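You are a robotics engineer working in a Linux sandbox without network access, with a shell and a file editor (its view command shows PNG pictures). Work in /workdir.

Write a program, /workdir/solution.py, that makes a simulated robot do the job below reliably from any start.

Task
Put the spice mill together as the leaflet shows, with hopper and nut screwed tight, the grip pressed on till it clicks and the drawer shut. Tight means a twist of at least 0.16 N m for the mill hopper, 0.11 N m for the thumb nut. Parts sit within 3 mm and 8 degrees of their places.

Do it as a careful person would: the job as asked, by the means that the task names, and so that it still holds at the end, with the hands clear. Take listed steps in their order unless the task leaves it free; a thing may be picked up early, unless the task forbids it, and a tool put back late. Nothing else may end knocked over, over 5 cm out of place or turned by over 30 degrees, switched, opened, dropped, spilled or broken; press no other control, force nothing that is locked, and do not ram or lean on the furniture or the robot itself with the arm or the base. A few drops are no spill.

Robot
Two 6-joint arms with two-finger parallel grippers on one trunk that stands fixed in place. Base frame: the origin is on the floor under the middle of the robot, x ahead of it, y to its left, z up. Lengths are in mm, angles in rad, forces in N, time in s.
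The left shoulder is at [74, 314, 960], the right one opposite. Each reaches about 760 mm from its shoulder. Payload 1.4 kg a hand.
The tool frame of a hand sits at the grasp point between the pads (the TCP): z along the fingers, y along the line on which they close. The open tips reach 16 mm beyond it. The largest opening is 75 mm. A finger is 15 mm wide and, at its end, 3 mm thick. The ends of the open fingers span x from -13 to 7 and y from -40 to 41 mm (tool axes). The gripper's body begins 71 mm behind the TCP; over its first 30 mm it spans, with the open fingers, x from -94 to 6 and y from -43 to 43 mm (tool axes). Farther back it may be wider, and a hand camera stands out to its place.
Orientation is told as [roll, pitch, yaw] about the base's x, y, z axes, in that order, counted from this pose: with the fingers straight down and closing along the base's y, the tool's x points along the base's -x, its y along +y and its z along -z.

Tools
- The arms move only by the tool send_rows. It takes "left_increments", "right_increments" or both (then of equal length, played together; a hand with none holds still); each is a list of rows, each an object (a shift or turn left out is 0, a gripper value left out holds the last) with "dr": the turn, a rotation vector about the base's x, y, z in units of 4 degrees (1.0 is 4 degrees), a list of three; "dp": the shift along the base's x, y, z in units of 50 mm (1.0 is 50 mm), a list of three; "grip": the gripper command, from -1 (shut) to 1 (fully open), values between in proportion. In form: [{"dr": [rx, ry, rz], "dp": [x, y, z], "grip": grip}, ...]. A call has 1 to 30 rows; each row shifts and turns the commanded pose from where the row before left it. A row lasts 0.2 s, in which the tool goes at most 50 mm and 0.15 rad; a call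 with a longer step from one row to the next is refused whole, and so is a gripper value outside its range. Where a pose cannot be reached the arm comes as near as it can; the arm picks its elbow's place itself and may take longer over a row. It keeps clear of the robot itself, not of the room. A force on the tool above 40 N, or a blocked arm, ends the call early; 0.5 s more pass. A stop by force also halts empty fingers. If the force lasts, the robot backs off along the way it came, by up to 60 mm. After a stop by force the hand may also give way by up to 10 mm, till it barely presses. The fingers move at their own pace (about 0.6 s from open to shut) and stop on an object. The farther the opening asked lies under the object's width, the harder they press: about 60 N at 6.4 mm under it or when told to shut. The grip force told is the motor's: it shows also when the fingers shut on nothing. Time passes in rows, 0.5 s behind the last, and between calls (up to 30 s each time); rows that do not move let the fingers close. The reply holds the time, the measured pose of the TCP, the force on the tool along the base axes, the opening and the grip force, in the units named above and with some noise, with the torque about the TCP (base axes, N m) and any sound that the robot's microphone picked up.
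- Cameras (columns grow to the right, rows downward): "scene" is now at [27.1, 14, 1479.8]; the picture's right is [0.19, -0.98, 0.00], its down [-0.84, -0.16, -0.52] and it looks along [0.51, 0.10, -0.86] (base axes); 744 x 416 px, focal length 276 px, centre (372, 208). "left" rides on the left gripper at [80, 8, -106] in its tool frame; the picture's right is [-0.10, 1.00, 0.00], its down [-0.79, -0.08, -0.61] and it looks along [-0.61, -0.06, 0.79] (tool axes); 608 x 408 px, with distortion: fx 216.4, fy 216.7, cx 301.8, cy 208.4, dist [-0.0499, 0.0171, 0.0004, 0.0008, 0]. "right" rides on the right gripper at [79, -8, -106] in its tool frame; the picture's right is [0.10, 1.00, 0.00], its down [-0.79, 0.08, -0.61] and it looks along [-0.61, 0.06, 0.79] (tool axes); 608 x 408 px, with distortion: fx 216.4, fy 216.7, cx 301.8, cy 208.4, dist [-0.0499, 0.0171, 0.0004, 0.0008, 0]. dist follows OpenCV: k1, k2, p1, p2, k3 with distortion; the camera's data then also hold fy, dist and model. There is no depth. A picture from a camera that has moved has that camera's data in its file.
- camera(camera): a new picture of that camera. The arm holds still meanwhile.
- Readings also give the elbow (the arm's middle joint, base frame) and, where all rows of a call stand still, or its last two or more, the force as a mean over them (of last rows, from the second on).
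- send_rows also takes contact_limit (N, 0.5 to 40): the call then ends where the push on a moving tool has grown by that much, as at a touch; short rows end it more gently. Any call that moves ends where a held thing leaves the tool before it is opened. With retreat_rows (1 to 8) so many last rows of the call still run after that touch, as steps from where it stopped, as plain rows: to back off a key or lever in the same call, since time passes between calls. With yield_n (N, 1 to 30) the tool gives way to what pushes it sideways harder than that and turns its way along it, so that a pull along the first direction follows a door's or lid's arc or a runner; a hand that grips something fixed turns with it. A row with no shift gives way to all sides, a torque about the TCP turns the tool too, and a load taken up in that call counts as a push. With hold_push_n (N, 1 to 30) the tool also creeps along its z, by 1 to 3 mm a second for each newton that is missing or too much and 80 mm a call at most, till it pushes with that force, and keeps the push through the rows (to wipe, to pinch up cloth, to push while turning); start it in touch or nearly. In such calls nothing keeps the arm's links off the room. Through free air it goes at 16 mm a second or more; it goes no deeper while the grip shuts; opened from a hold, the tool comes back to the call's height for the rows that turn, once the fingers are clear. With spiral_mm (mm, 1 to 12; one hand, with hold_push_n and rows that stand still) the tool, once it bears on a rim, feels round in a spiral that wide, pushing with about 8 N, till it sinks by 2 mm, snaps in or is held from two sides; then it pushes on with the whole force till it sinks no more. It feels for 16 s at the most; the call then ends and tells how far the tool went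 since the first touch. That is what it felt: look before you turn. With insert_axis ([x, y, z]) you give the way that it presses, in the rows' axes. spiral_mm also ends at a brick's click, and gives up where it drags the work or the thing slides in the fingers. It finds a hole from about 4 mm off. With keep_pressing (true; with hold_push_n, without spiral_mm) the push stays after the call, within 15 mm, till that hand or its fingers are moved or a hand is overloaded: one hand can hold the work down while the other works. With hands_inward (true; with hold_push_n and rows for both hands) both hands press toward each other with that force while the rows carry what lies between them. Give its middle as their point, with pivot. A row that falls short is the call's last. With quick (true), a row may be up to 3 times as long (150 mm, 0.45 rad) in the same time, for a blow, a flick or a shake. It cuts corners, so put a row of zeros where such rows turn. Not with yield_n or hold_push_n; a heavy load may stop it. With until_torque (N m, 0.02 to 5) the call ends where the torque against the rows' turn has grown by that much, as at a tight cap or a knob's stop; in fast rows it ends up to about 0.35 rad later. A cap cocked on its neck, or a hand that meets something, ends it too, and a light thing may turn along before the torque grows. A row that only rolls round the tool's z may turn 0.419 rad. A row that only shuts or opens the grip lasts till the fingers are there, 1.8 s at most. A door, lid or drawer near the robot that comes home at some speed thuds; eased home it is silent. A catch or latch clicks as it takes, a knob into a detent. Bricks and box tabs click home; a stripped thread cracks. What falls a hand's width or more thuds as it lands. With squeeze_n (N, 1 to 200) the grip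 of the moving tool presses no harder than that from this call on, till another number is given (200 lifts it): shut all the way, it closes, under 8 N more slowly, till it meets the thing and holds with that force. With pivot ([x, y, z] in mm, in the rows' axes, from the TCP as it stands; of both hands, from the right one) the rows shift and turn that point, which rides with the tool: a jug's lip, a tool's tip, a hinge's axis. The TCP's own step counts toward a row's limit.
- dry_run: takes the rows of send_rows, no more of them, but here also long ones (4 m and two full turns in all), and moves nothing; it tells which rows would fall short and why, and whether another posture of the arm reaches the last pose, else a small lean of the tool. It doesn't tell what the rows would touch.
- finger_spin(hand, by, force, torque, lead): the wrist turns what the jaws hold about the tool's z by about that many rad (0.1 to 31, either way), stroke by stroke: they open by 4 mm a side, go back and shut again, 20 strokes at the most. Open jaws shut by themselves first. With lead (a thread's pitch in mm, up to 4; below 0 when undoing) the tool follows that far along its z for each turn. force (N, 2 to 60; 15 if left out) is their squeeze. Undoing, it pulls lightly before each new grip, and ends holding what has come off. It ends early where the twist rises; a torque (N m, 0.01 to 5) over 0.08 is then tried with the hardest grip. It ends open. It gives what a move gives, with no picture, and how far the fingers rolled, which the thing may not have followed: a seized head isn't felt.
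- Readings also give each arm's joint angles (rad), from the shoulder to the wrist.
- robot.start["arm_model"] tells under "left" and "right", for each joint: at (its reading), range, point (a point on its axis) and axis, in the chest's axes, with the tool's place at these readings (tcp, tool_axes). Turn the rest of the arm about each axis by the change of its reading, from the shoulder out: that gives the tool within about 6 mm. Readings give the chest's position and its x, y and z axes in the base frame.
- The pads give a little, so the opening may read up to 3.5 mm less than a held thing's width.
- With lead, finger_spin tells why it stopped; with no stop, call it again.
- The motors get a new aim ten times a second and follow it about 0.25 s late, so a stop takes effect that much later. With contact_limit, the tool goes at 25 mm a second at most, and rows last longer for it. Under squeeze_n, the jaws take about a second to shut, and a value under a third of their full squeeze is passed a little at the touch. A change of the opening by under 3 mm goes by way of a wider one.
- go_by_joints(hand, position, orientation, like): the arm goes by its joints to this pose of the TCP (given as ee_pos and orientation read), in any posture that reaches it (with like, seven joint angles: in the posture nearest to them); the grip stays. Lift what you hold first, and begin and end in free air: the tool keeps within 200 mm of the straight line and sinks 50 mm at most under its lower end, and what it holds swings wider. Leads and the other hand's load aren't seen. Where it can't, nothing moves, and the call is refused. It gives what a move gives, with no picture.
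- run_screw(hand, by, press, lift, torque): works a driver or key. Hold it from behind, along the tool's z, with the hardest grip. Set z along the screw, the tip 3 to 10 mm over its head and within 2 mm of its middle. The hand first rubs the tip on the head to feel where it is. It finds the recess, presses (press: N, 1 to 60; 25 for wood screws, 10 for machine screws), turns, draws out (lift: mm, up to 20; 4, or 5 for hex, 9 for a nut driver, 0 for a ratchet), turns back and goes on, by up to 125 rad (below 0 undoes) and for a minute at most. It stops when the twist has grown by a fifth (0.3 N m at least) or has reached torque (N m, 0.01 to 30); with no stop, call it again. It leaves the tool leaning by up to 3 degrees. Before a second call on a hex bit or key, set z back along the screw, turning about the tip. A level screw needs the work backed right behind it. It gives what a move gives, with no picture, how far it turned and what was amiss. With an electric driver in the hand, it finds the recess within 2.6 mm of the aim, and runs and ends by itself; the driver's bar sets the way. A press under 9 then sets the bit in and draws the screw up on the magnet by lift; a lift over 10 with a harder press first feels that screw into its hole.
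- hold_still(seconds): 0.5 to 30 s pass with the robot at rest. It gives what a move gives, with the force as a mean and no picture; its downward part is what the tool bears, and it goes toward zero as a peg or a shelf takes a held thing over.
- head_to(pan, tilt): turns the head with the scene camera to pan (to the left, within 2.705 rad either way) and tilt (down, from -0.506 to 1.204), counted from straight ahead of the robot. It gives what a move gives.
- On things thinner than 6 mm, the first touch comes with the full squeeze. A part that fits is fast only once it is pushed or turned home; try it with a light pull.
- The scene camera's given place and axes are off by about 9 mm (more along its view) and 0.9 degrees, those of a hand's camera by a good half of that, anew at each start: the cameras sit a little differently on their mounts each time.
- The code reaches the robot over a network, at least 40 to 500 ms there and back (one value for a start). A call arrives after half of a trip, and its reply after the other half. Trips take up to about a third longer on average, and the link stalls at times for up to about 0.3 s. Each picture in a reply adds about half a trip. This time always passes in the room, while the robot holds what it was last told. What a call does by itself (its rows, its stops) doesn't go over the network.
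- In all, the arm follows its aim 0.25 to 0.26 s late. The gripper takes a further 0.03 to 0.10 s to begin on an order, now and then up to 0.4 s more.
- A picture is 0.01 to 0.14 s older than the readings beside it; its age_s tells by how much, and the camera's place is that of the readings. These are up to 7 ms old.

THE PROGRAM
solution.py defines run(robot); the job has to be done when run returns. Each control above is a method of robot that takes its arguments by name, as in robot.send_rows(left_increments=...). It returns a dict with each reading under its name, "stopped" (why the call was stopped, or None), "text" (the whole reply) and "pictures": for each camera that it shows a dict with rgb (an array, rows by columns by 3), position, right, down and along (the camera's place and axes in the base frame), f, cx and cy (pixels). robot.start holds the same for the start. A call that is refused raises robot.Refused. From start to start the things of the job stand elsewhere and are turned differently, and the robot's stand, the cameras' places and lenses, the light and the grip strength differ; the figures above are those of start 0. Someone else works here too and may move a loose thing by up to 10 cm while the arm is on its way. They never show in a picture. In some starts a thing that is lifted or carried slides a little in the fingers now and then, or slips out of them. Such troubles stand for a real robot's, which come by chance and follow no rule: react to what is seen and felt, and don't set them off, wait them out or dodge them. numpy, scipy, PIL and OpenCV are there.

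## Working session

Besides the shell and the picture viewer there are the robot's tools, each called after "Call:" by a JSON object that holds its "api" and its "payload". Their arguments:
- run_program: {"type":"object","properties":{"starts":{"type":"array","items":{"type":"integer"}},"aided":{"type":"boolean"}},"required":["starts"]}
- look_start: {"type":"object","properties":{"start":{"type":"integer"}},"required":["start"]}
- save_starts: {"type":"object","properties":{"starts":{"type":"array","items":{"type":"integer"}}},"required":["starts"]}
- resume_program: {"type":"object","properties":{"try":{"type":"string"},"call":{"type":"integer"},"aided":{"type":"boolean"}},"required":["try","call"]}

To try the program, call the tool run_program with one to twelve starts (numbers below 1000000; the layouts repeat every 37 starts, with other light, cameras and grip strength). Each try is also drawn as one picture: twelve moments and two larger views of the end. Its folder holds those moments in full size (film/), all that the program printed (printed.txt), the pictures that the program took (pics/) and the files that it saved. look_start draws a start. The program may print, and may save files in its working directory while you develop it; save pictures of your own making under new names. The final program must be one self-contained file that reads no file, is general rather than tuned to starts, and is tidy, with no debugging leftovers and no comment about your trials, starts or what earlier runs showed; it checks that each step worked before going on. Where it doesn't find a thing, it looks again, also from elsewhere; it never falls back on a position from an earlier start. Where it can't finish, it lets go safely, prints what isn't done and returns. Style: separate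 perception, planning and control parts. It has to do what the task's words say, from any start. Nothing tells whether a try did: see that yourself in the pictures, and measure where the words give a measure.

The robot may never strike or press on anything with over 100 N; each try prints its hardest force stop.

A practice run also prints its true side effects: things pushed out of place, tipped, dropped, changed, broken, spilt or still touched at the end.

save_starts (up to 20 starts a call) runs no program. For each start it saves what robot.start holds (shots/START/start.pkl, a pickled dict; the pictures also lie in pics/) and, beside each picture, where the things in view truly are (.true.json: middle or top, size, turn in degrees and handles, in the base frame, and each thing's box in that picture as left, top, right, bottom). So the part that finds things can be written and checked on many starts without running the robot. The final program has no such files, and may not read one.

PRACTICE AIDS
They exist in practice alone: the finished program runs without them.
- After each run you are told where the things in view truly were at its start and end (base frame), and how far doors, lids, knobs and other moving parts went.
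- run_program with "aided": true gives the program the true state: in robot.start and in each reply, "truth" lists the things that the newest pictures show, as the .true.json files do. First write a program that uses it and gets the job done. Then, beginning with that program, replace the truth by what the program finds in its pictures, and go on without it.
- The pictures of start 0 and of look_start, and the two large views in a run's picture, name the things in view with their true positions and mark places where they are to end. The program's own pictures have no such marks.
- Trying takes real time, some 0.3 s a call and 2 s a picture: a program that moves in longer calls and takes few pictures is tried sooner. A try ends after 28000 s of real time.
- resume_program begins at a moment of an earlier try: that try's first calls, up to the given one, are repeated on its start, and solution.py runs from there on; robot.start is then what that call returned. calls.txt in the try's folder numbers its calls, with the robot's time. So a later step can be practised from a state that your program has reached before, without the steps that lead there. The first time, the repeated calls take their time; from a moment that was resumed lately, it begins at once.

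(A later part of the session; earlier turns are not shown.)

```bash
cd /workdir; cat src/p3_perception.py
```

```text
# ======================================================================================
# Perception
# ======================================================================================

# Each material's colour relative to the board: log brightness, redness and blueness,
# then the spread of these three.
PALETTE = {
    CREAM: (-0.05, 0.00, 0.00, 0.20, 0.025, 0.030),
    SLATE: (-0.33, -0.015, 0.03, 0.20, 0.025, 0.030),
    BLACK: (-1.55, -0.01, 0.06, 0.36, 0.040, 0.055),
    REDWOOD: (-1.15, 0.50, -0.25, 0.33, 0.070, 0.075),
    BEECH: (-0.70, 0.22, -0.34, 0.33, 0.050, 0.085),
    BRASS: (-1.05, 0.26, -1.00, 0.45, 0.085, 0.300),
    RED: (-1.10, 0.95, -0.07, 0.30, 0.190, 0.060),
    IRON: (-1.00, 0.01, -0.015, 0.28, 0.028, 0.038),
    STEEL: (-0.55, 0.02, -0.01, 0.20, 0.032, 0.038),
}


def colour_features(rgb, white):
    logs = np.log(rgb / white + 0.03)
    return np.stack([logs.mean(-1), logs[..., 0] - logs[..., 1], logs[..., 2] - logs[..., 1]], -1)


def camera_frame(picture):
    axes = np.array([picture["right"], picture["down"], picture["along"]], float).T
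    return pose(picture["position"], Rotation.from_matrix(axes).as_matrix())


class View:
    """A picture, the pose it was taken from, and the parts of the robot that stand in it."""

    def __init__(self, picture):
        self.rgb = np.asarray(picture["rgb"], np.float32)
        self.given = self.frame = camera_frame(picture)
        self.focal = np.array([picture["f"], picture.get("fy", picture["f"])])
        self.centre = np.array([picture["cx"], picture["cy"]])
        self.lens = np.array(picture.get("dist", np.zeros(5)), float)
        self.own_hand, self.balls = [], np.zeros((0, 4))
        self.white = self.likeness = self.plain = None

    def seen_from(self, frame):
        other = copy.copy(self)
        other.frame = frame
        return other

    def project(self, points):
        """Pixels of points in the camera's frame."""
        x, y = np.moveaxis(points[..., :2] / np.maximum(points[..., 2:], 1e-3), -1, 0)
        k1, k2, p1, p2, _ = self.lens
        r = x * x + y * y
        gain = 1 + r * (k1 + k2 * r)
        return self.centre + self.focal * np.stack([x * gain + 2 * p1 * x * y + p2 * (r + 2 * x * x),
                                                    y * gain + 2 * p2 * x * y + p1 * (r + 2 * y * y)], -1)

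    def rays(self, pixels):
        matrix = np.array([[self.focal[0], 0, self.centre[0]], [0, self.focal[1], self.centre[1]], Z])
        flat = cv2.undistortPoints(pixels.reshape(-1, 1, 2).astype(float), matrix, self.lens)[:, 0]
        return unit(np.c_[flat, np.ones(len(flat))])

    def inside(self, pixels, border=3):
        return ((pixels > border) & (pixels < np.array(self.rgb.shape[1::-1]) - 1 - border)).all(-1)

    def cast(self, things, rays):
        back = inv(self.frame)
        return cast([(shape, back @ frame) for shape, frame in things] + self.own_hand, rays)

    def open_to(self, points, others):
        """Which points, in the camera's frame, are in the picture with nothing before them."""
        seen = self.inside(self.project(points))
        rays, ranges = unit(points[seen]), norm(points[seen], axis=-1)
        clear = self.cast(others, rays)[0] > ranges
        for *centre, radius in self.balls:
            along = rays @ centre
            clear &= (np.dot(centre, centre) - along ** 2 > radius ** 2) | (along < 0) | (along > ranges)
        seen[seen] = clear
        return seen

    def free_for(self, shape, points, others):
        """Which points are open to view and not before something of this shape's colours."""
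        flat = points.reshape(-1, 3)
        behind = np.isin(self.cast(others, unit(flat))[2], shape.materials)
        return (self.open_to(flat, others) & ~behind).reshape(points.shape[:-1])

    @staticmethod
    def sample(image, pixels, method=cv2.INTER_LINEAR):
        grid = pixels.astype(np.float32).reshape(len(pixels), -1, 2)
        values = cv2.remap(image, grid, None, method, borderMode=cv2.BORDER_REPLICATE)
        return values.reshape(pixels.shape[:-1] + image.shape[2:])

    def balance(self, board, usual=None):
        """Takes the board as white, and rates every pixel's likeness to each material."""
        grid = np.mgrid[-160:161:10, -310:311:10, 0:1].reshape(3, -1).T
        points = apply(inv(self.frame) @ board, grid)
        pixels = self.project(points[self.open_to(points, [])])
        self.white = usual
        if len(pixels) > 150 or usual is None:
            colours = self.sample(self.rgb, pixels) if len(pixels) else self.rgb.reshape(-1, 3)
            ranked = colours[np.argsort(colours.sum(1))]
            self.white = np.median(ranked[len(ranked) * 6 // 10:], axis=0)
        features = colour_features(cv2.GaussianBlur(self.rgb, (0, 0), 0.6), self.white)
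        odds = np.full((len(PALETTE) + 1,) + features.shape[:2], 0.3, np.float32)
        for material, row in PALETTE.items():
            mean, spread = np.float32(row).reshape(2, 3)
            odds[material] = (1 + (((features - mean) / spread) ** 2).sum(-1) / 5) ** -4 / spread.prod()
        self.likeness = like = odds / odds.max(0)
        like[BLACK], like[IRON] = np.maximum(like[[BLACK, IRON]], 0.45 * like[[IRON, BLACK]])
        like[BRASS] = np.maximum(like[BRASS], 0.35 * like[BEECH])
        self.plain = like[[CREAM, SLATE, STEEL]].max(0)


def spread(shift, turn, axes=np.eye(3), lever=(0, 0, 0)):
    """Covariance of a step: shifts and turns along these axes, the turns about a point that
    lies `lever` short of the thing's middle."""
    mixing = np.kron(np.eye(2), axes)
    mixing[:3, 3:] = np.cross(axes.T, lever).T
    return mixing * np.r_[shift * np.ones(3), turn * np.ones(3)] ** 2 @ mixing.T


def outline(view, shape, frame, others):
    """Visible edge points of a thing: places in the camera's frame, pixels, normals in the
    picture, and the materials on both sides."""
    relative = inv(view.frame) @ frame
    pixel = norm(apply(relative, shape.middle)) / view.focal[0]
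    spacing = max(2.5 * pixel, shape.radius / 25)
    edges = [edge for solid in shape.solids for edge in solid.edges(inv(relative)[:3, 3], spacing)]
    points = apply(relative, np.vstack([edge[0] for edge in edges]))
    tangents = np.vstack([edge[1] for edge in edges]) @ relative[:3, :3].T
    things = [(shape, frame)] + others
    seen = view.open_to(points - 0.4 * unit(points), things)
    points, pixels = points[seen], view.project(points[seen])
    if not len(points):
        return points, pixels, pixels, np.zeros((2, 0), int)
    normals = unit(view.project(points + 0.1 * tangents[seen]) - pixels)[:, ::-1] * [1, -1]
    sides = view.cast(things, view.rays(np.vstack([pixels - 0.8 * normals, pixels + 0.8 * normals])))
    depth, facing, material, owner = (side.reshape(2, len(points), -1).squeeze(-1) if side.ndim == 1
                                      else side.reshape(2, -1, 3) for side in sides)
    depth = np.minimum(depth, 1e6)
    real = ((material[0] != material[1]) | ((facing[0] * facing[1]).sum(1) < 0.8)
            | (abs(depth[0] - depth[1]) > 4 + 3 * pixel)) & (owner == 0).any(0)
    real &= ~((owner > 0) & (depth < norm(points, axis=1) + 1)).any(0)
    real &= (owner[0] == owner[1]) | (material[0] != material[1])
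    return points[real], pixels[real], normals[real], material[:, real]


def edge_peaks(view, pixels, normals, materials, reach):
    """Along each normal: where the picture has edges, and how well each suits the materials."""
    steps = np.arange(-reach - 3, reach + 3.01, 0.5)
    line = pixels[:, None] + steps[:, None] * normals[:, None]
    aside = normals[:, None, ::-1] * [1, -1]
    profile = sum(view.sample(view.rgb, line + k * aside, cv2.INTER_CUBIC) for k in (-1, 0, 1)) / 3
    profile = ndimage.gaussian_filter1d(profile, 1.0, axis=1)
    slope = norm(profile[:, 2:] - profile[:, :-2], axis=2) / np.sqrt(3)
    before, here, after = slope[:, 3:-5], slope[:, 4:-4], slope[:, 5:-3]
    strength = (here / (0.04 * profile[:, 5:-5].mean(2) + 2.5)) ** 2
    weight = np.where((here > before) & (here >= after), strength / (1 + strength), 0)
    weight *= np.minimum(1, 2 * here / (here.max(1, keepdims=True) + 1e-6))
    width, height = np.array(view.rgb.shape[1::-1]) - 1
    columns, rows = np.moveaxis(np.clip(line.round().astype(int), 0, [width, height]), -1, 0)
    for material, part in zip(materials, (np.s_[:, 1:-9], np.s_[:, 9:-1])):
        like = view.likeness[material[:, None], rows, columns][part]
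        weight *= np.where(material[:, None] == UNKNOWN, 1, 0.3 + 0.7 * like)
    finer = 0.25 * (before - after) / np.minimum(before - 2 * here + after, -1e-6)
    return steps[5:-5] + np.clip(finer, -0.5, 0.5), weight


@dataclass
class Fit:
    """A thing's pose; `support` is the share of its edges that the pictures bear out."""
    frame: np.ndarray
    support: float = 0.0
    information: np.ndarray = None
    score: float = 0.0
    floor: float = None
    play: float = 0.0
    odds: float = 1.0


def refine(sights, frame, covariance, widths=(3, 2, 1.3, 0.9, 0.8), floor=None):
    """Draws a pose onto the edges in the pictures.  `sights` are (view, shape, other things);
    the pose keeps to its prior covariance and, if given, stays standing on the floor height."""
    start, prior, body = frame, np.linalg.inv(covariance + 1e-9 * np.eye(6)), sights[0][1]
    support, information = 0.0, np.zeros((6, 6))
    for width in widths:
        middle, found = apply(frame, body.middle), []
        for view, shape, others in sights:
            points, pixels, normals, materials = outline(view, shape, frame, others)
            if len(points):
                slope = np.stack([((view.project(points + 0.01 * axis) - pixels) * normals).sum(1)
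                                  for axis in view.frame[:3, :3]], 1) / 0.01
                found.append((np.c_[slope, np.cross(apply(view.frame, points) - middle, slope)],
                              *edge_peaks(view, pixels, normals, materials, int(2.5 * width + 1.5))))
        if sum(len(rows) for rows, _, _ in found) < 8:
            return Fit(frame, 0.0, np.zeros((6, 6)))
        rows, offsets, weights = (np.vstack(column) for column in zip(*found))
        held, pull = prior.copy(), -prior @ step_between(start, frame, apply(start, body.middle))
        if floor is not None:
            held[2, 2] += 0.5
            pull[2] += 0.5 * (floor - apply(frame, body.corners)[:, 2].min())
        step = np.zeros(6)
        for _ in range(6):
            near = weights * np.exp(-0.5 * ((offsets - (rows @ step)[:, None]) / width) ** 2)
            total = near.sum(1) + 1e-9
            trust = total / (total + 0.12)
            weighted = rows.T * trust / (3 * width ** 2)
            information = weighted @ rows
            step = np.linalg.solve(information + held, weighted @ ((near * offsets).sum(1) / total) + pull)
        frame, support = stepped(frame, step, middle), trust.mean()
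    return Fit(frame, support, information)


class Window:
    """A small upright picture cut out around a point, to be matched with drawings of a thing."""
    HALF, SLIDE = 20, 13

    def __init__(self, view, shape, point, others, slide=SLIDE):
        self.view, self.shape, self.slide = view, shape, slide
        self.point = apply(inv(view.frame), point)
        self.cell = shape.radius / (self.HALF - 3)
        axes = rot(swing(Z, unit(self.point)))
        down, right = np.mgrid[-self.HALF - slide:self.HALF + slide + 1,
                               -self.HALF - slide:self.HALF + slide + 1] * self.cell
        self.grid = self.point + right[..., None] * axes[:, 0] + down[..., None] * axes[:, 1]
        pixels = view.project(self.grid)
        self.like = {m: view.sample(view.likeness[m], pixels) for m in shape.materials}
        self.clear = view.free_for(shape, self.grid, others).astype(np.float32)
        foreign = 1 - view.sample(view.plain, pixels)
        self.any = np.max([*self.like.values(), 0.5 * foreign], axis=0) * self.clear

    def match(self, frame):
        """Overlap of the thing's drawing with its colours, and the pose slid to the best one."""
        size, inner = 2 * self.HALF + 1, slice(self.slide, self.slide + 2 * self.HALF + 1)
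        drawn = cast([(self.shape, inv(self.view.frame) @ frame)],
                     unit(self.grid[inner, inner].reshape(-1, 3)))[2].reshape(size, size)
        body = (drawn > 0).astype(np.float32)
        band = cv2.dilate(body, np.ones((7, 7), np.uint8)) - body

        def summed(image, mask):
            return cv2.matchTemplate(image, mask.astype(np.float32), cv2.TM_CCORR)

        inside = sum(summed(like * self.clear, drawn == m) for m, like in self.like.items())
        area = 0.8 * summed(self.clear, body) + 0.2 * body.sum()
        shares = inside / (area + summed(self.any, band) + 1)
        row, column = np.unravel_index(shares.argmax(), shares.shape)
        ray = unit(self.view.frame[:3, :3] @ self.grid[row + self.HALF, column + self.HALF])
        return shares[row, column], ray


def overlap(view, shape, frame, others, slide=1):
    """How well the picture's colours bear out a thing at this pose."""
    return max(Window(view, shape, apply(frame, shape.middle), others, slide).match(frame)[0], 0)


def rated(fit, view, shape, others):
    """The fit with its score, in which edges and colours count alike."""
    fit.score = fit.odds * np.sqrt(fit.support * overlap(view, shape, fit.frame, others))
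    return fit


def standing(shape, rotation, eye, ray, floor):
    """The pose with this rotation that stands on the floor and has its middle on the ray."""
    height = floor + ((shape.middle - shape.corners) @ rotation[2]).max()
    return pose(eye + ray * (height - eye[2]) / min(ray[2], -0.05) - rotation @ shape.middle, rotation)


def board_edge(board, point):
    """How far a point lies outside the board's nearest edge, and that edge's outward direction."""
    local = apply(inv(board), point)[:2]
    beyond = abs(local) - BOARD.high[:2]
    axis = beyond.argmax()
    return beyond[axis], board[:3, axis] * np.sign(local[axis])


def ways_to_lie(part, board, point):
    """Rotations in which a part may lie here: with the floor, the play in its tilt, and odds."""
    beyond, outward = board_edge(board, point)
    yaws = np.arange(24) * np.pi / 12
    upright = [np.eye(3)] if part.is_round else list(about(2, yaws))
    floor = BOARD_TOP if beyond < 0 else TABLE_TOP
    ways = [(rotation, floor, 0.004, 1.0) for rotation in upright]
    for roll in part.rolls:
        headings = yaws[:1] if part.is_round and roll == HEAD else yaws[::2]
        ways += [(about(2, yaw) @ about(0, roll), floor, 0.04, 0.9) for yaw in headings]
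    if -8 < beyond < part.shape.radius:
        tilts = (0.2, 0.45, 0.75) + part.rolls[:part.is_round] if part is not drawer else (0.18,)
        ways += [(rot(tilt * np.cross(Z, outward)) @ rotation, TABLE_TOP, 0.12, 0.96)
                 for tilt in tilts for rotation in upright]
        ways += [(rotation, TABLE_TOP + BOARD_TOP - floor, 0.004, 0.98) for rotation in upright]
    return ways


def blobs(view, shape, region, others, count):
    """Places in a region (frame, lowest and highest x and y) where the thing's main colour
    gathers in about the thing's size."""
    frame, low, high = region
    cell, height = max(3.0, shape.radius / 8), shape.middle[2] - 3
    grid = np.mgrid[low[0]:high[0]:cell, low[1]:high[1]:cell, height:height + 1][..., 0]
    grid = apply(frame, np.moveaxis(grid, 0, -1))
    points = apply(inv(view.frame), grid)
    clear, pixels = view.free_for(shape, points, others), view.project(points)
    like = view.sample(view.likeness[shape.colour], pixels) * clear
    size = 0.4 * np.prod(shape.high - shape.low) ** (1 / 3) / cell
    gathered = ndimage.gaussian_filter(like, size) - ndimage.gaussian_filter(like, 2.5 * size)
    peaks = (gathered == ndimage.maximum_filter(gathered, int(2 * size) + 1)) & clear
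    peaks &= gathered > max(0.03, 0.2 * gathered.max())
    return grid[peaks][np.argsort(-gathered[peaks])[:count]]


def rest_on_floor(view, shape, guess, others):
    """Draws a guess at how a thing lies onto the picture, and scores it."""
    fit = refine([(view, shape, others)], guess.frame, spread(6, (guess.play, guess.play, 0.2)),
                 floor=guess.floor)
    fit.floor, fit.play, fit.odds = guess.floor, guess.play, guess.odds
    return rated(fit, view, shape, others)


def detect(view, shape, ways, region, others, count):
    """Searches a region for a thing; `ways(point)` says how it may lie there."""
    eye, guesses = view.frame[:3, 3], []
    for point in blobs(view, shape, region, others, count):
        window, ray, here = Window(view, shape, point, others), unit(point - eye), []
        for rotation, floor, play, odds in ways(point):
            value, slid = window.match(standing(shape, rotation, eye, ray, floor))
            here.append(Fit(standing(shape, rotation, eye, slid, floor), score=value * odds,
                            floor=floor, play=play, odds=odds))
        here.sort(key=lambda guess: -guess.score)
        guesses += here[:5] + [guess for guess in here[5:] if guess.odds == 1][:1]
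    least = 0.72 * max((guess.score for guess in guesses), default=0)
    return [rest_on_floor(view, shape, guess, others) for guess in guesses if guess.score > least]


def visibility(view, shape, frame, others):
    """The share of a thing that is open to view."""
    return view.open_to(apply(inv(view.frame) @ frame, shape.skin(shape.radius / 2)), others).mean()


def locate(views, shape, ways, region, others, count=4):
    """The pose of a thing that all these views bear out best."""
    found = [fit for view in views for fit in detect(view, shape, ways, region, others, count)]
    distinct = []
    for fit in sorted(found, key=lambda fit: -fit.score):
        if len(distinct) < 7 and not any(alike(shape, fit.frame, other.frame) for other in distinct):
            distinct.append(fit)
    return max((confirmed(views, shape, fit, others) for fit in distinct),
               key=lambda fit: fit.score, default=Fit(None))


def alike(shape, a, b):
    middles = apply(np.array([a, b]), shape.middle[None])[:, 0]
    spin = 0 if len(shape.solids) == 1 else angle_between(a[:3, 0], b[:3, 0])
    return norm(middles[0] - middles[1]) < 6 and max(angle_between(a[:3, 2], b[:3, 2]), spin) < 0.15


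def confirmed(views, shape, guess, others):
    """The guess as the best-placed view has it, with the mean score of all that can see it."""
    middle = apply(guess.frame, shape.middle)
    weights = np.array([visibility(view, shape, guess.frame, others) ** 2 * view.focal[0]
                        / norm(middle - view.frame[:3, 3]) for view in views])
    order = [index for index in np.argsort(-weights)[:3] if weights[index] > 0.1]
    if not order:
        return Fit(None)
    best = rest_on_floor(views[order[0]], shape, guess, others)
    scores = [best.score]
    for view in (views[index] for index in order[1:]):
        fit = refine([(view, shape, others)], best.frame, spread(2, 0.02), (2, 1.3, 0.9))
        scores.append(best.odds * rated(fit, view, shape, others).score)
    best.score = np.average(scores, weights=weights[order])
    return best


def track(view, shape, frame, covariance, others, slide=Window.SLIDE):
    """Finds a thing whose pose is known to within a wide covariance."""
    middle, eye = apply(frame, shape.middle), view.frame[:3, 3]
    window = Window(view, shape, middle, others, slide)
    turns = np.linalg.cholesky(covariance[3:, 3:] + 1e-12 * np.eye(3)).T
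    ray = unit(middle - eye)
    steps = [np.r_[ray * np.sqrt(ray @ covariance[:3, :3] @ ray), 0, 0, 0]]
    steps += [np.r_[0, 0, 0, turn] for turn in turns if norm(turn) > 0.03]
    guesses = []
    for step in [np.zeros(6)] + [size * step for step in steps for size in (-1.3, 1.3)]:
        guess = stepped(frame, step, middle)
        value, slid = window.match(guess)
        guesses.append((value, shifted(guess, (slid - ray) * norm(middle + step[:3] - eye))))
    guesses.sort(key=lambda guess: -guess[0])
    fits = [refine([(view, shape, others)], guess, covariance, (4, 3, 3, 2, 1.3, 0.9, 0.8))
            for _, guess in guesses[:3]]
    return max((rated(fit, view, shape, others) for fit in fits), key=lambda fit: fit.score)


def find_fingers(views, gaps, mount):
    """The pose of the fingers in the camera's frame, from pictures with several openings."""
    cuff = [(Shape(box((-110, 20), (-80, 80), (-90, -41), BLACK)), np.eye(4))]
    sights = [(view.seen_from(mount), fingers(gap), cuff) for view, gap in zip(views, gaps)]
    for view, _, _ in sights:
        view.own_hand = []
    fit = refine(sights, np.eye(4), spread((4, 5, 6), 0.004), (7, 6, 5, 4, 3, 2, 1.5, 1, 0.8))
    return Sighting(sights[0][0], sights[0][1], fit)


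class Sighting:
    """A fit as the camera has it, with the weight that it deserves in the calibration."""

    def __init__(self, view, shape, fit, wobble=(0.7, 0.002)):
        self.given, self.middle, self.support = view.given, shape.middle, fit.support
        self.seen = inv(view.frame) @ fit.frame
        axes = np.kron(np.eye(2), view.frame[:3, :3])
        sharp = axes.T @ fit.information @ axes
        blur = spread(*wobble, lever=apply(self.seen, shape.middle))
        values, vectors = np.linalg.eigh(sharp @ np.linalg.inv(np.eye(6) + blur @ sharp))
        self.root = np.sqrt(np.maximum(values, 0))[:, None] * vectors.T

    def misfit(self, expected):
        return self.root @ step_between(expected, self.seen, apply(self.seen, self.middle))


class Calibration:
    """Finds joint errors, camera mounts and the places of case and board that best explain
    all sightings of them."""
    MOUNT, NECK, PLACE = [4, 5, 6] + [0.005] * 3, [7] * 3 + [0.012] * 3, [30, 30, 0.05]

    def __init__(self, arms, case, board):
        self.arms, self.first = arms, {"case": case, "board": board}
        self.places, self.head = dict(self.first), np.eye(4)
        self.sightings = []
        self.scale = np.concatenate([Kinematics.SPREAD, self.MOUNT] * 2 + [self.NECK] + [self.PLACE] * 2)
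        self.values = np.zeros(len(self.scale))

    def add(self, camera, thing, sighting):
        self.sightings.append((camera, thing, sighting))

    def adopt(self, values):
        blocks = iter(np.split(values * self.scale, np.cumsum([10, 6, 10, 6, 6, 3])))
        for arm in self.arms.values():
            arm.errors, step = next(blocks), next(blocks)
            arm.mount = stepped(arm.given_mount, step, arm.given_mount[:3, 3])
        self.head = stepped(np.eye(4), next(blocks), np.zeros(3))
        for (thing, frame), (x, y, yaw) in zip(self.first.items(), blocks):
            self.places[thing] = shifted(frame, [x, y, 0]) @ spun(yaw)

    def camera(self, name, given):
        """Where a camera truly is."""
        if name not in self.arms:
            return given @ self.head
        arm = self.arms[name]
        return arm.true_pose(given @ inv(arm.given_mount)) @ arm.mount

    def misfits(self, values):
        self.adopt(values)
        return np.concatenate([values] + [
            sighting.misfit(inv(self.arms[camera].mount) if thing == "fingers"
                            else inv(self.camera(camera, sighting.given)) @ self.places[thing])
            for camera, thing, sighting in self.sightings])

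    def solve(self, rounds=3):
        """Gauss-Newton steps in which sightings that disagree with the rest count for less."""
        count = len(self.values)
        for index in range(rounds):
            misfits = self.misfits(self.values)
            slopes = np.array([self.misfits(self.values + 1e-4 * nudge) - misfits
                               for nudge in np.eye(count)]).T / 1e-4
            step, weights = np.zeros(count), np.ones(len(misfits))
            for _ in range(6):
                step = np.linalg.lstsq(slopes * weights[:, None], -misfits * weights, rcond=None)[0]
                left = ((misfits + slopes @ step)[count:].reshape(-1, 6) ** 2).sum(1)
                weights[count:] = np.repeat((1 + left / 15) ** -0.5, 6)
            self.values = self.values + step
        return norm(self.misfits(self.values)[count:].reshape(-1, 6), axis=1)


def find_board(view):
    """The board is the bright rectangle of known size on the table."""
    cell = 4.0
    grid = np.moveaxis(np.mgrid[40:900:cell, -750:850:cell, BOARD_TOP:BOARD_TOP + 1][..., 0], 0, -1)
    bright = np.log(view.sample(view.rgb.mean(2), view.project(apply(inv(view.frame), grid))) + 10)
    slopes = np.array(np.gradient(ndimage.gaussian_filter(bright, 1.5)))
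    slopes /= norm(slopes, axis=0) + 0.01
    offsets = np.moveaxis(np.mgrid[-100:101, -100:101, 0:1][..., 0], 0, -1) * cell
    best = (-np.inf, None)
    for yaw in np.radians(np.arange(-30, 31, 1.5)):
        inside = (abs(offsets @ about(2, yaw))[..., :2] < BOARD.high[:2]).all(-1).astype(float)
        votes = sum(cv2.filter2D(slope, -1, kernel, borderType=cv2.BORDER_CONSTANT)
                    for slope, kernel in zip(slopes, np.gradient(inside)))
        if votes.max() > best[0]:
            best = (votes.max(), pose(grid.reshape(-1, 3)[votes.argmax()], about(2, yaw)))
    view.balance(best[1])
    return refine([(view, BOARD, [])], best[1], spread(10, 0.015), (4, 3, 2, 1.3, 0.9))


def find_table(view, board):
    """The lowest and highest x and y of the table top around the board, in the board's frame."""
    reach = np.arange(0, 260, 4.0)
    limits = np.zeros((2, 2))
    for axis, (end, sign) in itertools.product((0, 1), enumerate((-1, 1))):
        along, across = np.eye(3)[axis] * sign, np.eye(3)[1 - axis] * BOARD.high[1 - axis]
        strips = ((BOARD.high[axis] + reach)[:, None, None] * along
                  + np.linspace(-1, 1, 40)[:, None] * across + (TABLE_TOP - BOARD_TOP) * Z)
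        pixels = view.project(apply(inv(view.frame) @ board, strips))
        grey = view.sample(np.maximum(view.plain, view.likeness[IRON]), pixels).mean(1)
        limits[end, axis] = sign * (BOARD.high[axis] - 24 + reach[np.argmin(np.r_[grey[:-1] > 0.35, 0])])
    return limits[0], np.minimum(limits[1], [LEAFLET.low[0] + 40, np.inf])


def levelled(frame, height=BOARD_TOP):
    return pose([*frame[:2, 3], height], about(2, heading(frame[:3, 0])))
```

```bash
cd /workdir; cat src/p4_planning.py
```

```text
# ======================================================================================
# Planning
# ======================================================================================

HOVER = 45.0
TURN_STEP = np.pi / 12
TURNS = np.arange(-12, 12) * TURN_STEP
EASY_PITCH = 0.55
REGRASP_COST = 3.0
NO_LOAD = np.zeros((0, 3))
# The robot's own stand: its plate, its mast, and the feet of the two arms.
STAND = Shape(box((-300, 173), (-480, 480), (0, 843), UNKNOWN),
              box((-300, 50), (-60, 60), (843, 1600), UNKNOWN),
              *(box((-20, 130), (y - 65, y + 65), (843, 1010), UNKNOWN) for y in (-300, 300)))
DRAWER_LANE = Shape(box((-60, 60), (-200, -52), (-20, 80), UNKNOWN))
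# The drawer goes in with one corner first.  The middle of its rear end against the opening:
# how far in, how far aside and how far up it is, and the drawer's turn.
DRAWER_WAY = np.array([(-14, 4, -1, 0.17), (-1, 4, -1, 0.17), (1, -6, -1, 0.17), (4, -5, -1, 0.08),
                       (6, -4, -1, 0), (12, -2, -1, 0), (24, 0, 0, 0), (36, 0, 0, 0), (50, 0, 0, 0)])
KNOB_TIP = np.array([0, -29, 22.6])


class World:
    """Where the things are: loose parts as fits, mounted ones as poses in the case's frame."""

    def __init__(self):
        self.board = self.table = self.case = None
        self.loose, self.mounted = {}, {}
        self.crank_turn = 0.0

    def things(self, *without, case=None):
        """Shapes and poses of all things but these; `case` moves the mill elsewhere."""
        case = self.case if case is None else case
        fixed = [] if self.board is None else [(LEAFLET, self.board),
                                               (BLOCK, self.board @ BLOCK_ON_BOARD)]
        fixed += [] if case is None or CASE in without else [(CASE, case)]
        placed = {part: fit.frame for part, fit in self.loose.items()}
        placed.update({part: case @ seat for part, seat in self.mounted.items()})
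        return fixed + [(part.shape, frame) for part, frame in placed.items() if part not in without]

    def mill(self):
        """The case with the parts that are fast in it as one shape, and what it is made of."""
        parts = [part for part in (drawer, ring, hopper) if part in self.mounted]
        return Shape(*CASE.solids, *(solid.placed(self.mounted[part]) for part in parts
                                     for solid in part.shape.solids)), [CASE] + parts

    def seat(self, part):
        return spun(self.crank_turn) @ part.seat if part in (crank, grip) else part.seat

    def in_lane(self, shape, frames):
        points = apply(inv(self.case) @ frames, shape.skin(15))
        return (DRAWER_LANE.distance(points.reshape(-1, 3), 1) < 0).reshape(points.shape[:-1]).any(-1)


class Space:
    """The room that an arm has among the things and the balls that cover the other arm."""
    MARGIN = 22.0

    def __init__(self, kin, board, things, other_arm):
        self.kin, self.board, self.things, self.other_arm = kin, board, things, other_arm

    def clearances(self, q, gap, load=NO_LOAD):
        """For a stack of postures: how far arm and load are from the table, and from all else.
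        Balls far from the fingertips count as larger, as their place is less sure."""
        centres, radii = self.kin.balls(q, gap)
        tips = self.kin.forward(q)
        radii = radii + 0.035 * np.clip(norm(centres[0] - tips[0, :3, 3], axis=1) - 40, 0, 200)
        centres = np.concatenate([apply(tips, load), centres], 1)
        radii = np.r_[np.zeros(len(load)), radii]
        points, sizes = centres.reshape(-1, 3), np.tile(radii, len(q))

        def from_thing(shape, frame):
            gaps = shape.distance(apply(inv(frame), points), sizes + self.MARGIN) - sizes
            return gaps.reshape(len(q), -1)

        free = from_thing(STAND, np.eye(4))[:, :-5].min(1)
        for thing in self.things:
            free = np.minimum(free, from_thing(*thing).min(1))
        others, other_radii = self.other_arm
        near = norm(tips[:, None, :3, 3] - others, axis=2).min(1) < 380
        if near.any():
            gaps = cdist(centres[near].reshape(-1, 3), others) - other_radii - 8
            free[near] = np.minimum(free[near], (gaps.min(1).reshape(-1, len(radii)) - radii).min(1))
        floor = np.full(len(q), np.inf) if self.board is None else from_thing(FURNITURE, self.board).min(1)
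        return floor, np.minimum(free, self.MARGIN)

    def costs(self, frames, gap):
        """How awkward each tool pose is; infinite where it can't be taken."""
        q = self.kin.inverse(frames.reshape(-1, 4, 4))
        slack, costs = self.kin.slack(q), np.full(len(q), np.inf)
        reached = np.flatnonzero(slack > 0.04)
        for batch in np.array_split(reached, len(reached) // 400 + 1) if len(reached) else ():
            floor, free = self.clearances(q[batch], gap)
            awkward = 3 * np.exp(-abs(free) / 3) + 2 * np.exp(-slack[batch] / 0.1) + 0.1 * q[batch, 5] ** 2
            costs[batch] = np.where((floor > -0.5) & (free > 1), awkward, np.inf)
        return costs.reshape(frames.shape[:-2])

    def route(self, start, goal, gap, load=NO_LOAD):
        """Postures that lead to the goal by straight moves of the joints, or None."""
        ends = np.array([start, goal])
        at_ends = np.minimum(*self.clearances(ends, gap, load)) - 1.5
        shares = np.linspace(0, 1, 31)[1:, None]

        def legs(a, b):
            """Length of each leg and how much too close it comes to anything."""
            q = (a[:, None] + shares * (b - a)[:, None]).reshape(-1, 6)
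            free, away = np.minimum(*self.clearances(q, gap, load)), norm(q[:, None] - ends, axis=2)
            wanted, least = (np.minimum((at_ends + growth * away).min(1), most)
                             for growth, most in ((40, self.MARGIN - 1), (5, 9)))
            lack = np.where(free < least, np.inf, np.maximum(wanted - free, 0))
            return norm((a - b) * JOINT_LEVERS, axis=-1) + 50 * lack.reshape(-1, len(shares)).max(1)

        direct = norm((start - goal) * JOINT_LEVERS)
        routes = [(legs(ends[:1], ends[1:])[0], [goal])]
        if routes[0][0] > direct + 50:
            stops = self.stops_between(ends, gap, load)
            there, onward = legs(ends[:1], stops), legs(stops, ends[1:])
            routes.append(((there + onward).min() + 50, [stops[(there + onward).argmin()], goal]))
            if min(cost for cost, _ in routes) > direct + 300:
                firsts, lasts = (np.argsort(costs + 2 * (1050 - self.kin.forward(stops)[:, 2, 3]).clip(0))[:12]
                                 for costs in (there, onward))
                a, b = np.array(list(itertools.product(firsts, lasts))).T
                costs = there[a] + legs(stops[a], stops[b]) + onward[b] + 100
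                routes.append((costs.min(), [stops[a[costs.argmin()]], stops[b[costs.argmin()]], goal]))
        cost, postures = min(routes, key=lambda route: route[0])
        return postures if np.isfinite(cost) else None

    def stops_between(self, ends, gap, load):
        """Postures in free air to go by: above both ends, and strewn along the way."""
        above = shifted(self.kin.forward(ends), np.array([25, 50, 80, 120, 170])[:, None, None] * Z)
        chance = np.random.default_rng(0)
        strewn = ends[0] + chance.uniform(-0.2, 1.2, (600, 1)).clip(0, 1) * (ends[1] - ends[0])
        strewn += chance.random((600, 1)) * chance.normal((0, -0.4, 0, 0, 0, 0), (0.2, 0.4, 0.4, 0.4, 0.3, 0.3),
                                                          (600, 6))
        above, strewn = (q[self.kin.slack(q) > 0.04] for q in (self.kin.inverse(above).reshape(-1, 6), strewn))
        return np.vstack([above, strewn[np.minimum(*self.clearances(strewn, gap, load)) > 15][:90]])

    def free_turn(self, frame, centre, gap):
        """The lowest and highest angle by which the tool can revolve about an upright line."""
        angles = np.radians(np.arange(4, 200, 4))
        return [sign * np.r_[0, angles][np.argmin(np.r_[np.isfinite(
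            self.costs(revolved(frame, sign * angles, centre), gap)), False])] for sign in (-1, 1)]


def viewpoints(space, point, ranges):
    """Tool poses from which the hand's camera sees a point, with range, bearing and elevation."""
    options = np.array(list(itertools.product(ranges, np.arange(-1.2, 1.3, 0.3), (0.6, 0.85, 1.1),
                                              (-0.3, 0, 0.3), (-0.2, 0, 0.2))))
    reach, bearing, elevation, aside, roll = options.T
    yaw = bearing + heading(point - space.kin.base)
    eyes = point + reach[:, None] * np.c_[-np.cos(yaw) * np.cos(elevation),
                                          -np.sin(yaw) * np.cos(elevation), np.sin(elevation)]
    frames = tool(eyes, yaw + aside, np.pi / 2 - elevation - 0.25, roll) @ pose(-space.kin.mount[:3, 3])
    easy = space.costs(frames, 75) < 0.9
    return frames[easy], options[easy]


def lookout(space, point, reach, bearing):
    """The viewpoint nearest to this range and bearing, and how far off that it is."""
    frames, options = viewpoints(space, point, (reach, reach + 50, reach + 100))
    offness = norm((options - [reach, bearing, 1.0, 0, 0]) / [150, 1, 0.5, 0.6, 0.4], axis=1)
    for index in np.argsort(offness):
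        eye = apply(frames[index], space.kin.mount[:3, 3])
        line = eye + np.linspace(0, 0.75, 30)[:, None] * (point - eye)
        if all(shape.distance(apply(inv(frame), line), 20).min() > 15
               for shape, frame in space.things if shape in (CASE, LEAFLET)):
            return offness[index], frames[index]
    return np.inf, None


def calibration_views(space, point, count):
    """Viewpoints that together tell most about the errors of the arm's joints."""
    frames, options = viewpoints(space, point, (230, 290, 350))
    q, slopes = space.kin.inverse(frames), []
    for nudge in np.diag(Kinematics.SPREAD[:7]):
        offsets = nudge[:6] + nudge[6] * np.sin(q[:, 1:2]) * np.eye(6)[1]
        motion = space.kin.forward(q + offsets) @ np.linalg.inv(frames)
        slopes.append(np.c_[apply(motion, point[None])[:, 0] - point,
                            Rotation.from_matrix(motion[:, :3, :3]).as_rotvec() / 0.005])
    slopes += [np.tile(row, (len(q), 1)) for row in np.diag([10, 10, 0, 0, 0, 4])[[0, 1, 5]]]
    slopes = np.stack(slopes, -1)
    gains = slopes.swapaxes(1, 2) @ slopes
    chosen = [norm((options - [290, 0, 0.85, 0, 0]) / [200, 1, 1, 1, 1], axis=1).argmin()]
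    while len(chosen) < count:
        chosen.append(np.linalg.slogdet(np.eye(10) + gains[chosen].sum(0) + gains)[1].argmax())
    return frames[chosen[:1] + sorted(chosen[1:], key=lambda index: q[index, 5])]


@dataclass(eq=False)
class Grasp:
    """The tool's pose in a part's frame, and how far the fingers open for it."""
    hold: Hold
    pitch: float
    gap: float
    frame: np.ndarray


@dataclass
class Move:
    """One arm takes a part from one pose to another; `mounts` if that is its way into the mill."""
    part: Part
    arm: str
    grasp: Grasp
    start: np.ndarray
    end: np.ndarray
    mounts: bool
    cost: float


def grasps_of(part, spare):
    found = []
    for hold in part.holds:
        gap = min(75.0, hold.width + 2 * spare)
        balls = hand_balls(gap)
        for spin, pitch in itertools.product(hold.spins, TURNS):
            frame = tool(hold.point, spin, pitch) @ pose(-hold.depth * Z)
            if (part.shape.distance(apply(frame, balls[:, :3]), 60) > balls[:, 3]).all():
                found.append(Grasp(hold, pitch, gap, frame))
    return found


def variants(part, frames):
    """All poses that are the same for this part, along a new last axis of the stack."""
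    return frames[..., None, :, :] @ spun(TURNS if part.is_round else np.zeros(1))


def pick_costs(space, grasps, frames, lifts, slant):
    """For each grasp and each pose of a lying part: how awkward it is to take or leave it so."""
    costs = np.full((len(grasps),) + frames.shape[:-2], np.inf)
    for row, grasp in zip(costs, grasps):
        tools = frames @ grasp.frame
        pitch = np.arctan2(-tools[..., 2, 0], -tools[..., 2, 2])
        usable = (pitch > -0.75) & (pitch < 1.1) & (abs(tools[..., 2, 1]) < slant)
        for lift in lifts:
            cost = space.costs(shifted(tools[usable], lift * Z), grasp.gap)
            row[usable] = cost if lift == lifts[0] else np.maximum(row[usable], cost)
            usable &= np.isfinite(row)
        row += 0.7 * abs(pitch - EASY_PITCH) + 1.5 * abs(tools[..., 2, 1]) + grasp.hold.cost
    return costs


def run_lengths(free):
    """For each entry on a circle of turns: how many free ones lie in a row with it."""
    rolled = [[np.roll(free, way * k, -1) for k in range(free.shape[-1])] for way in (-1, 1)]
    return np.maximum(np.cumprod(rolled, 1).sum((0, 1)) - 1, 0)


def drawer_way(case, side):
    depth, aside, up, turn = DRAWER_WAY.T
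    rear = pose(np.c_[-side * aside, depth - 52, drawer.seat[2, 3] + up], about(2, side * turn))
    return case @ rear @ pose(-DRAWER.high[1] * Y)


def drawer_side(case, kin):
    """The drawer is first turned toward the line from the shoulder."""
    return np.sign(wrap(heading(case[:3, 3] - kin.base) - heading(case[:3, 1]), np.pi) + 1e-6)


def mount_costs(space, world, part, grasps):
    """For each grasp: how awkward it is to mount the part with it, and the part's pose for that."""
    if part is drawer:
        way = drawer_way(world.case, drawer_side(world.case, space.kin))
        ends, ways = way[:1], np.array([[shifted(way[0], HOVER * Z), way[0], way[4], way[6]]])
    else:
        seat = world.case @ world.seat(part)
        ends = seat @ spun(TURNS)
        ways = shifted(ends[:, None], np.array([0, part.entry / 2, part.entry + 30])[:, None] * Z)
    costs = np.array([space.costs(ways @ grasp.frame, grasp.gap).max(1) if abs(grasp.pitch) < 1.4
                      else np.full(len(ways), np.inf) for grasp in grasps])
    if part.thread or part is crank:
        room = run_lengths(np.isfinite(costs))
        costs += np.where(room > 3, 16 / np.maximum(room, 1), np.inf)
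    if part is crank:
        costs[:, TURNS != 0] = np.inf
    costs += np.array([[1.2 * abs(grasp.pitch - EASY_PITCH) + grasp.hold.cost * (1 + grasp.hold.cost)]
                       for grasp in grasps])
    return costs.min(1), ends[costs.argmin(1)]


def rest_poses(world, part, rolls, avoid=()):
    """Poses on free spots of the board in which a part can be put down."""
    spots = apply(world.board, np.mgrid[-135:140:45, -280:290:40, 0:1].reshape(3, -1).T)
    rotations = np.concatenate([about(2, np.zeros(1) if part.is_round and roll == 0 else TURNS)
                                @ about(0, roll) for roll in rolls])
    shape = part.shape
    offsets = -(rotations @ shape.middle) * [1, 1, 0]
    offsets[:, 2] = -(rotations[:, 2] @ shape.corners.T).min(1)
    frames = pose(spots[:, None] + offsets, rotations).reshape(-1, 4, 4)
    points = apply(frames, shape.skin(15))
    free = (abs(apply(inv(world.board), points)[..., :2]) < BOARD.high[:2] - 12).all((1, 2))
    for other, frame in world.things(part) + list(avoid):
        gaps = other.distance(apply(inv(frame), points[free].reshape(-1, 3)), 30)
        free[free] = gaps.reshape(-1, points.shape[1]).min(1) > 24
    if part is not drawer and drawer not in world.mounted:
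        free &= ~world.in_lane(shape, frames)
    frames = frames[free]
    return frames[np.random.default_rng(0).permutation(len(frames))[:500]]


def canonical(part, frame):
    """A round part's pose, spun so that its x is level."""
    return frame @ spun(np.arctan2(-frame[2, 0], frame[2, 1])) if part.is_round else frame


def plan_move(spaces, world, part, lift, mount_spaces=None, avoid=(), spare=9.0):
    """The first move on the easiest way to mount a part, putting it down in between if need be.
    Without `mount_spaces` the part is only to be set aside, clear of `avoid`."""
    grasps = grasps_of(part, spare)
    starts = variants(part, canonical(part, world.loose[part].frame))
    picks = {arm: pick_costs(space, grasps, starts, (0, 15, lift), 0.75) for arm, space in spaces.items()}
    goals = {arm: mount_costs(space, world, part, grasps) for arm, space in (mount_spaces or {}).items()}

    def best(onward, mounts):
        moves = []
        for arm, (costs, ends) in onward.items():
            totals = picks[arm].min(1) + costs
            index = totals.argmin()
            moves.append(Move(part, arm, grasps[index], starts[picks[arm][index].argmin()],
                              ends[index], mounts, totals[index]))
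        return moves

    moves = best(goals, True)
    if min((move.cost for move in moves), default=np.inf) > REGRASP_COST + 2.5:
        rolls = [] if part is spindle else [0]
        tilt = angle_between(starts[0, :3, 2], Z)
        rolls += [part.rolls[0]] * int(tilt > 1) + [SIDE + 0.2] * int(tilt > 2.2)
        rests = variants(part, rest_poses(world, part, rolls, avoid)) if rolls else []
        if len(rests):
            moves += best(via_rests(spaces, grasps, rests, goals, starts[0]), False)
    move = min(moves, key=lambda move: move.cost, default=None)
    return move if move and np.isfinite(move.cost) else None


def via_rests(spaces, grasps, rests, goals, start):
    """For each arm and grasp: the cost of going on by way of a rest, and the part's pose there."""
    tables = {arm: pick_costs(space, grasps, rests, (0, HOVER), 0.1) for arm, space in spaces.items()}
    least = {arm: table.min(2) for arm, table in tables.items()}
    toll = REGRASP_COST + norm(rests[:, 0, :3, 3] - start[:3, 3], axis=1) / 600
    to_go = {arm: goals[arm][0] if arm in goals else np.full(len(grasps), np.inf) for arm in spaces}
    onward = toll if goals else toll + np.abs(rests[:, 0, 2, 2] - 1)
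    for _ in range(3 if goals else 0):
        onward = toll + np.min([(least[arm] + to_go[arm][:, None]).min(0) for arm in spaces], axis=0)
        to_go = {arm: np.minimum(to_go[arm], (least[arm] + onward).min(1)) for arm in spaces}
    found = {}
    for arm, table in tables.items():
        totals = (table + onward[:, None]).reshape(len(grasps), -1)
        found[arm] = totals.min(1), rests.reshape(-1, 4, 4)[totals.argmin(1)]
    return found


def plan_push(space, start, end):
    """Poses of the shut fingers that push the drawer's knob from one pose of it to another."""
    inward, best = end[:3, 1], (np.inf, None, None)
    tips = fingers(0, 2).skin(1.5) - [0.7, 0, 12]
    for turn, pitch in itertools.product(TURNS, np.arange(-0.3, 0.9, 0.2)):
        rotation = tool(np.zeros(3), heading(inward) + turn, pitch)[:3, :3]
        points = tips @ rotation.T
        ahead = points @ inward
        stand_off = ahead[norm(points - ahead[:, None] * inward, axis=1) < 7].max()
        first, last = (pose(apply(frame, KNOB_TIP) - stand_off * inward - rotation @ [0.7, 0, 12], rotation)
                       for frame in (start, end))
        first = shifted(first, -14 * inward)
        cost = space.costs(np.array([shifted(first, HOVER * Z), first, shifted(last, -5 * inward)]), 0).max()
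        cost += 0.5 * abs(turn) + abs(pitch - 0.7) + 0.1 * space.costs(shifted(last, -2 * inward), 0)
        best = min(best, (cost, first, last), key=lambda option: option[0])
    return best


def plan_steadying(spaces, crank_frame, turner=None):
    """Which arm turns the nut, and the tool pose with which the other one straddles the end of
    the crank meanwhile.  Also gives the number of turn steps that this leaves to the first."""
    best = (0, None, None, None)
    seat = crank_frame @ inv(crank.seat) @ nut.seat @ spun(TURNS)
    turning = np.array([seat @ grasp.frame for grasp in grasps_of(nut, 6) if 0.5 < grasp.pitch < 1.1])
    for (name, space), (helper, helper_space) in itertools.permutations(spaces.items()):
        for turn, pitch in itertools.product(TURNS[9:16], (0.6, 0.9, 1.2)) if helper != turner else ():
            frame = crank_frame @ tool([CRANK_REACH, 0, 5], np.pi + turn, pitch) @ pose(-6 * Z)
            cost = helper_space.costs(np.array([frame, frame @ pose(-HOVER * Z)]), 36).max()
            if np.isfinite(cost):
                balls = helper_space.kin.balls(helper_space.kin.inverse(frame), 24)
                beside = Space(space.kin, space.board, space.things, balls)
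                room = run_lengths(np.isfinite(beside.costs(turning, 36))).max()
                best = max(best, (room - cost - abs(turn), name, frame, beside), key=lambda option: option[0])
    return best


def plan_crank_turn(spaces, world):
    """The crank's direction: as on the leaflet, or the nearest in which the arms can work."""
    ratings = {}
    for turn in sorted(TURNS[::2], key=abs):
        trial = copy.copy(world)
        trial.crank_turn = turn
        frame = world.case @ trial.seat(crank)
        mount = min(mount_costs(space, trial, crank, grasps_of(crank, 9))[0].min() for space in spaces.values())
        beside = {arm: Space(space.kin, space.board, space.things + [(CRANK, frame)], space.other_arm)
                  for arm, space in spaces.items()}
        ratings[turn] = min(plan_steadying(beside, frame)[0] - 7, 4 - mount) if mount < np.inf else -np.inf
        if ratings[turn] > 0:
            break
    return max(ratings, key=ratings.get)
```

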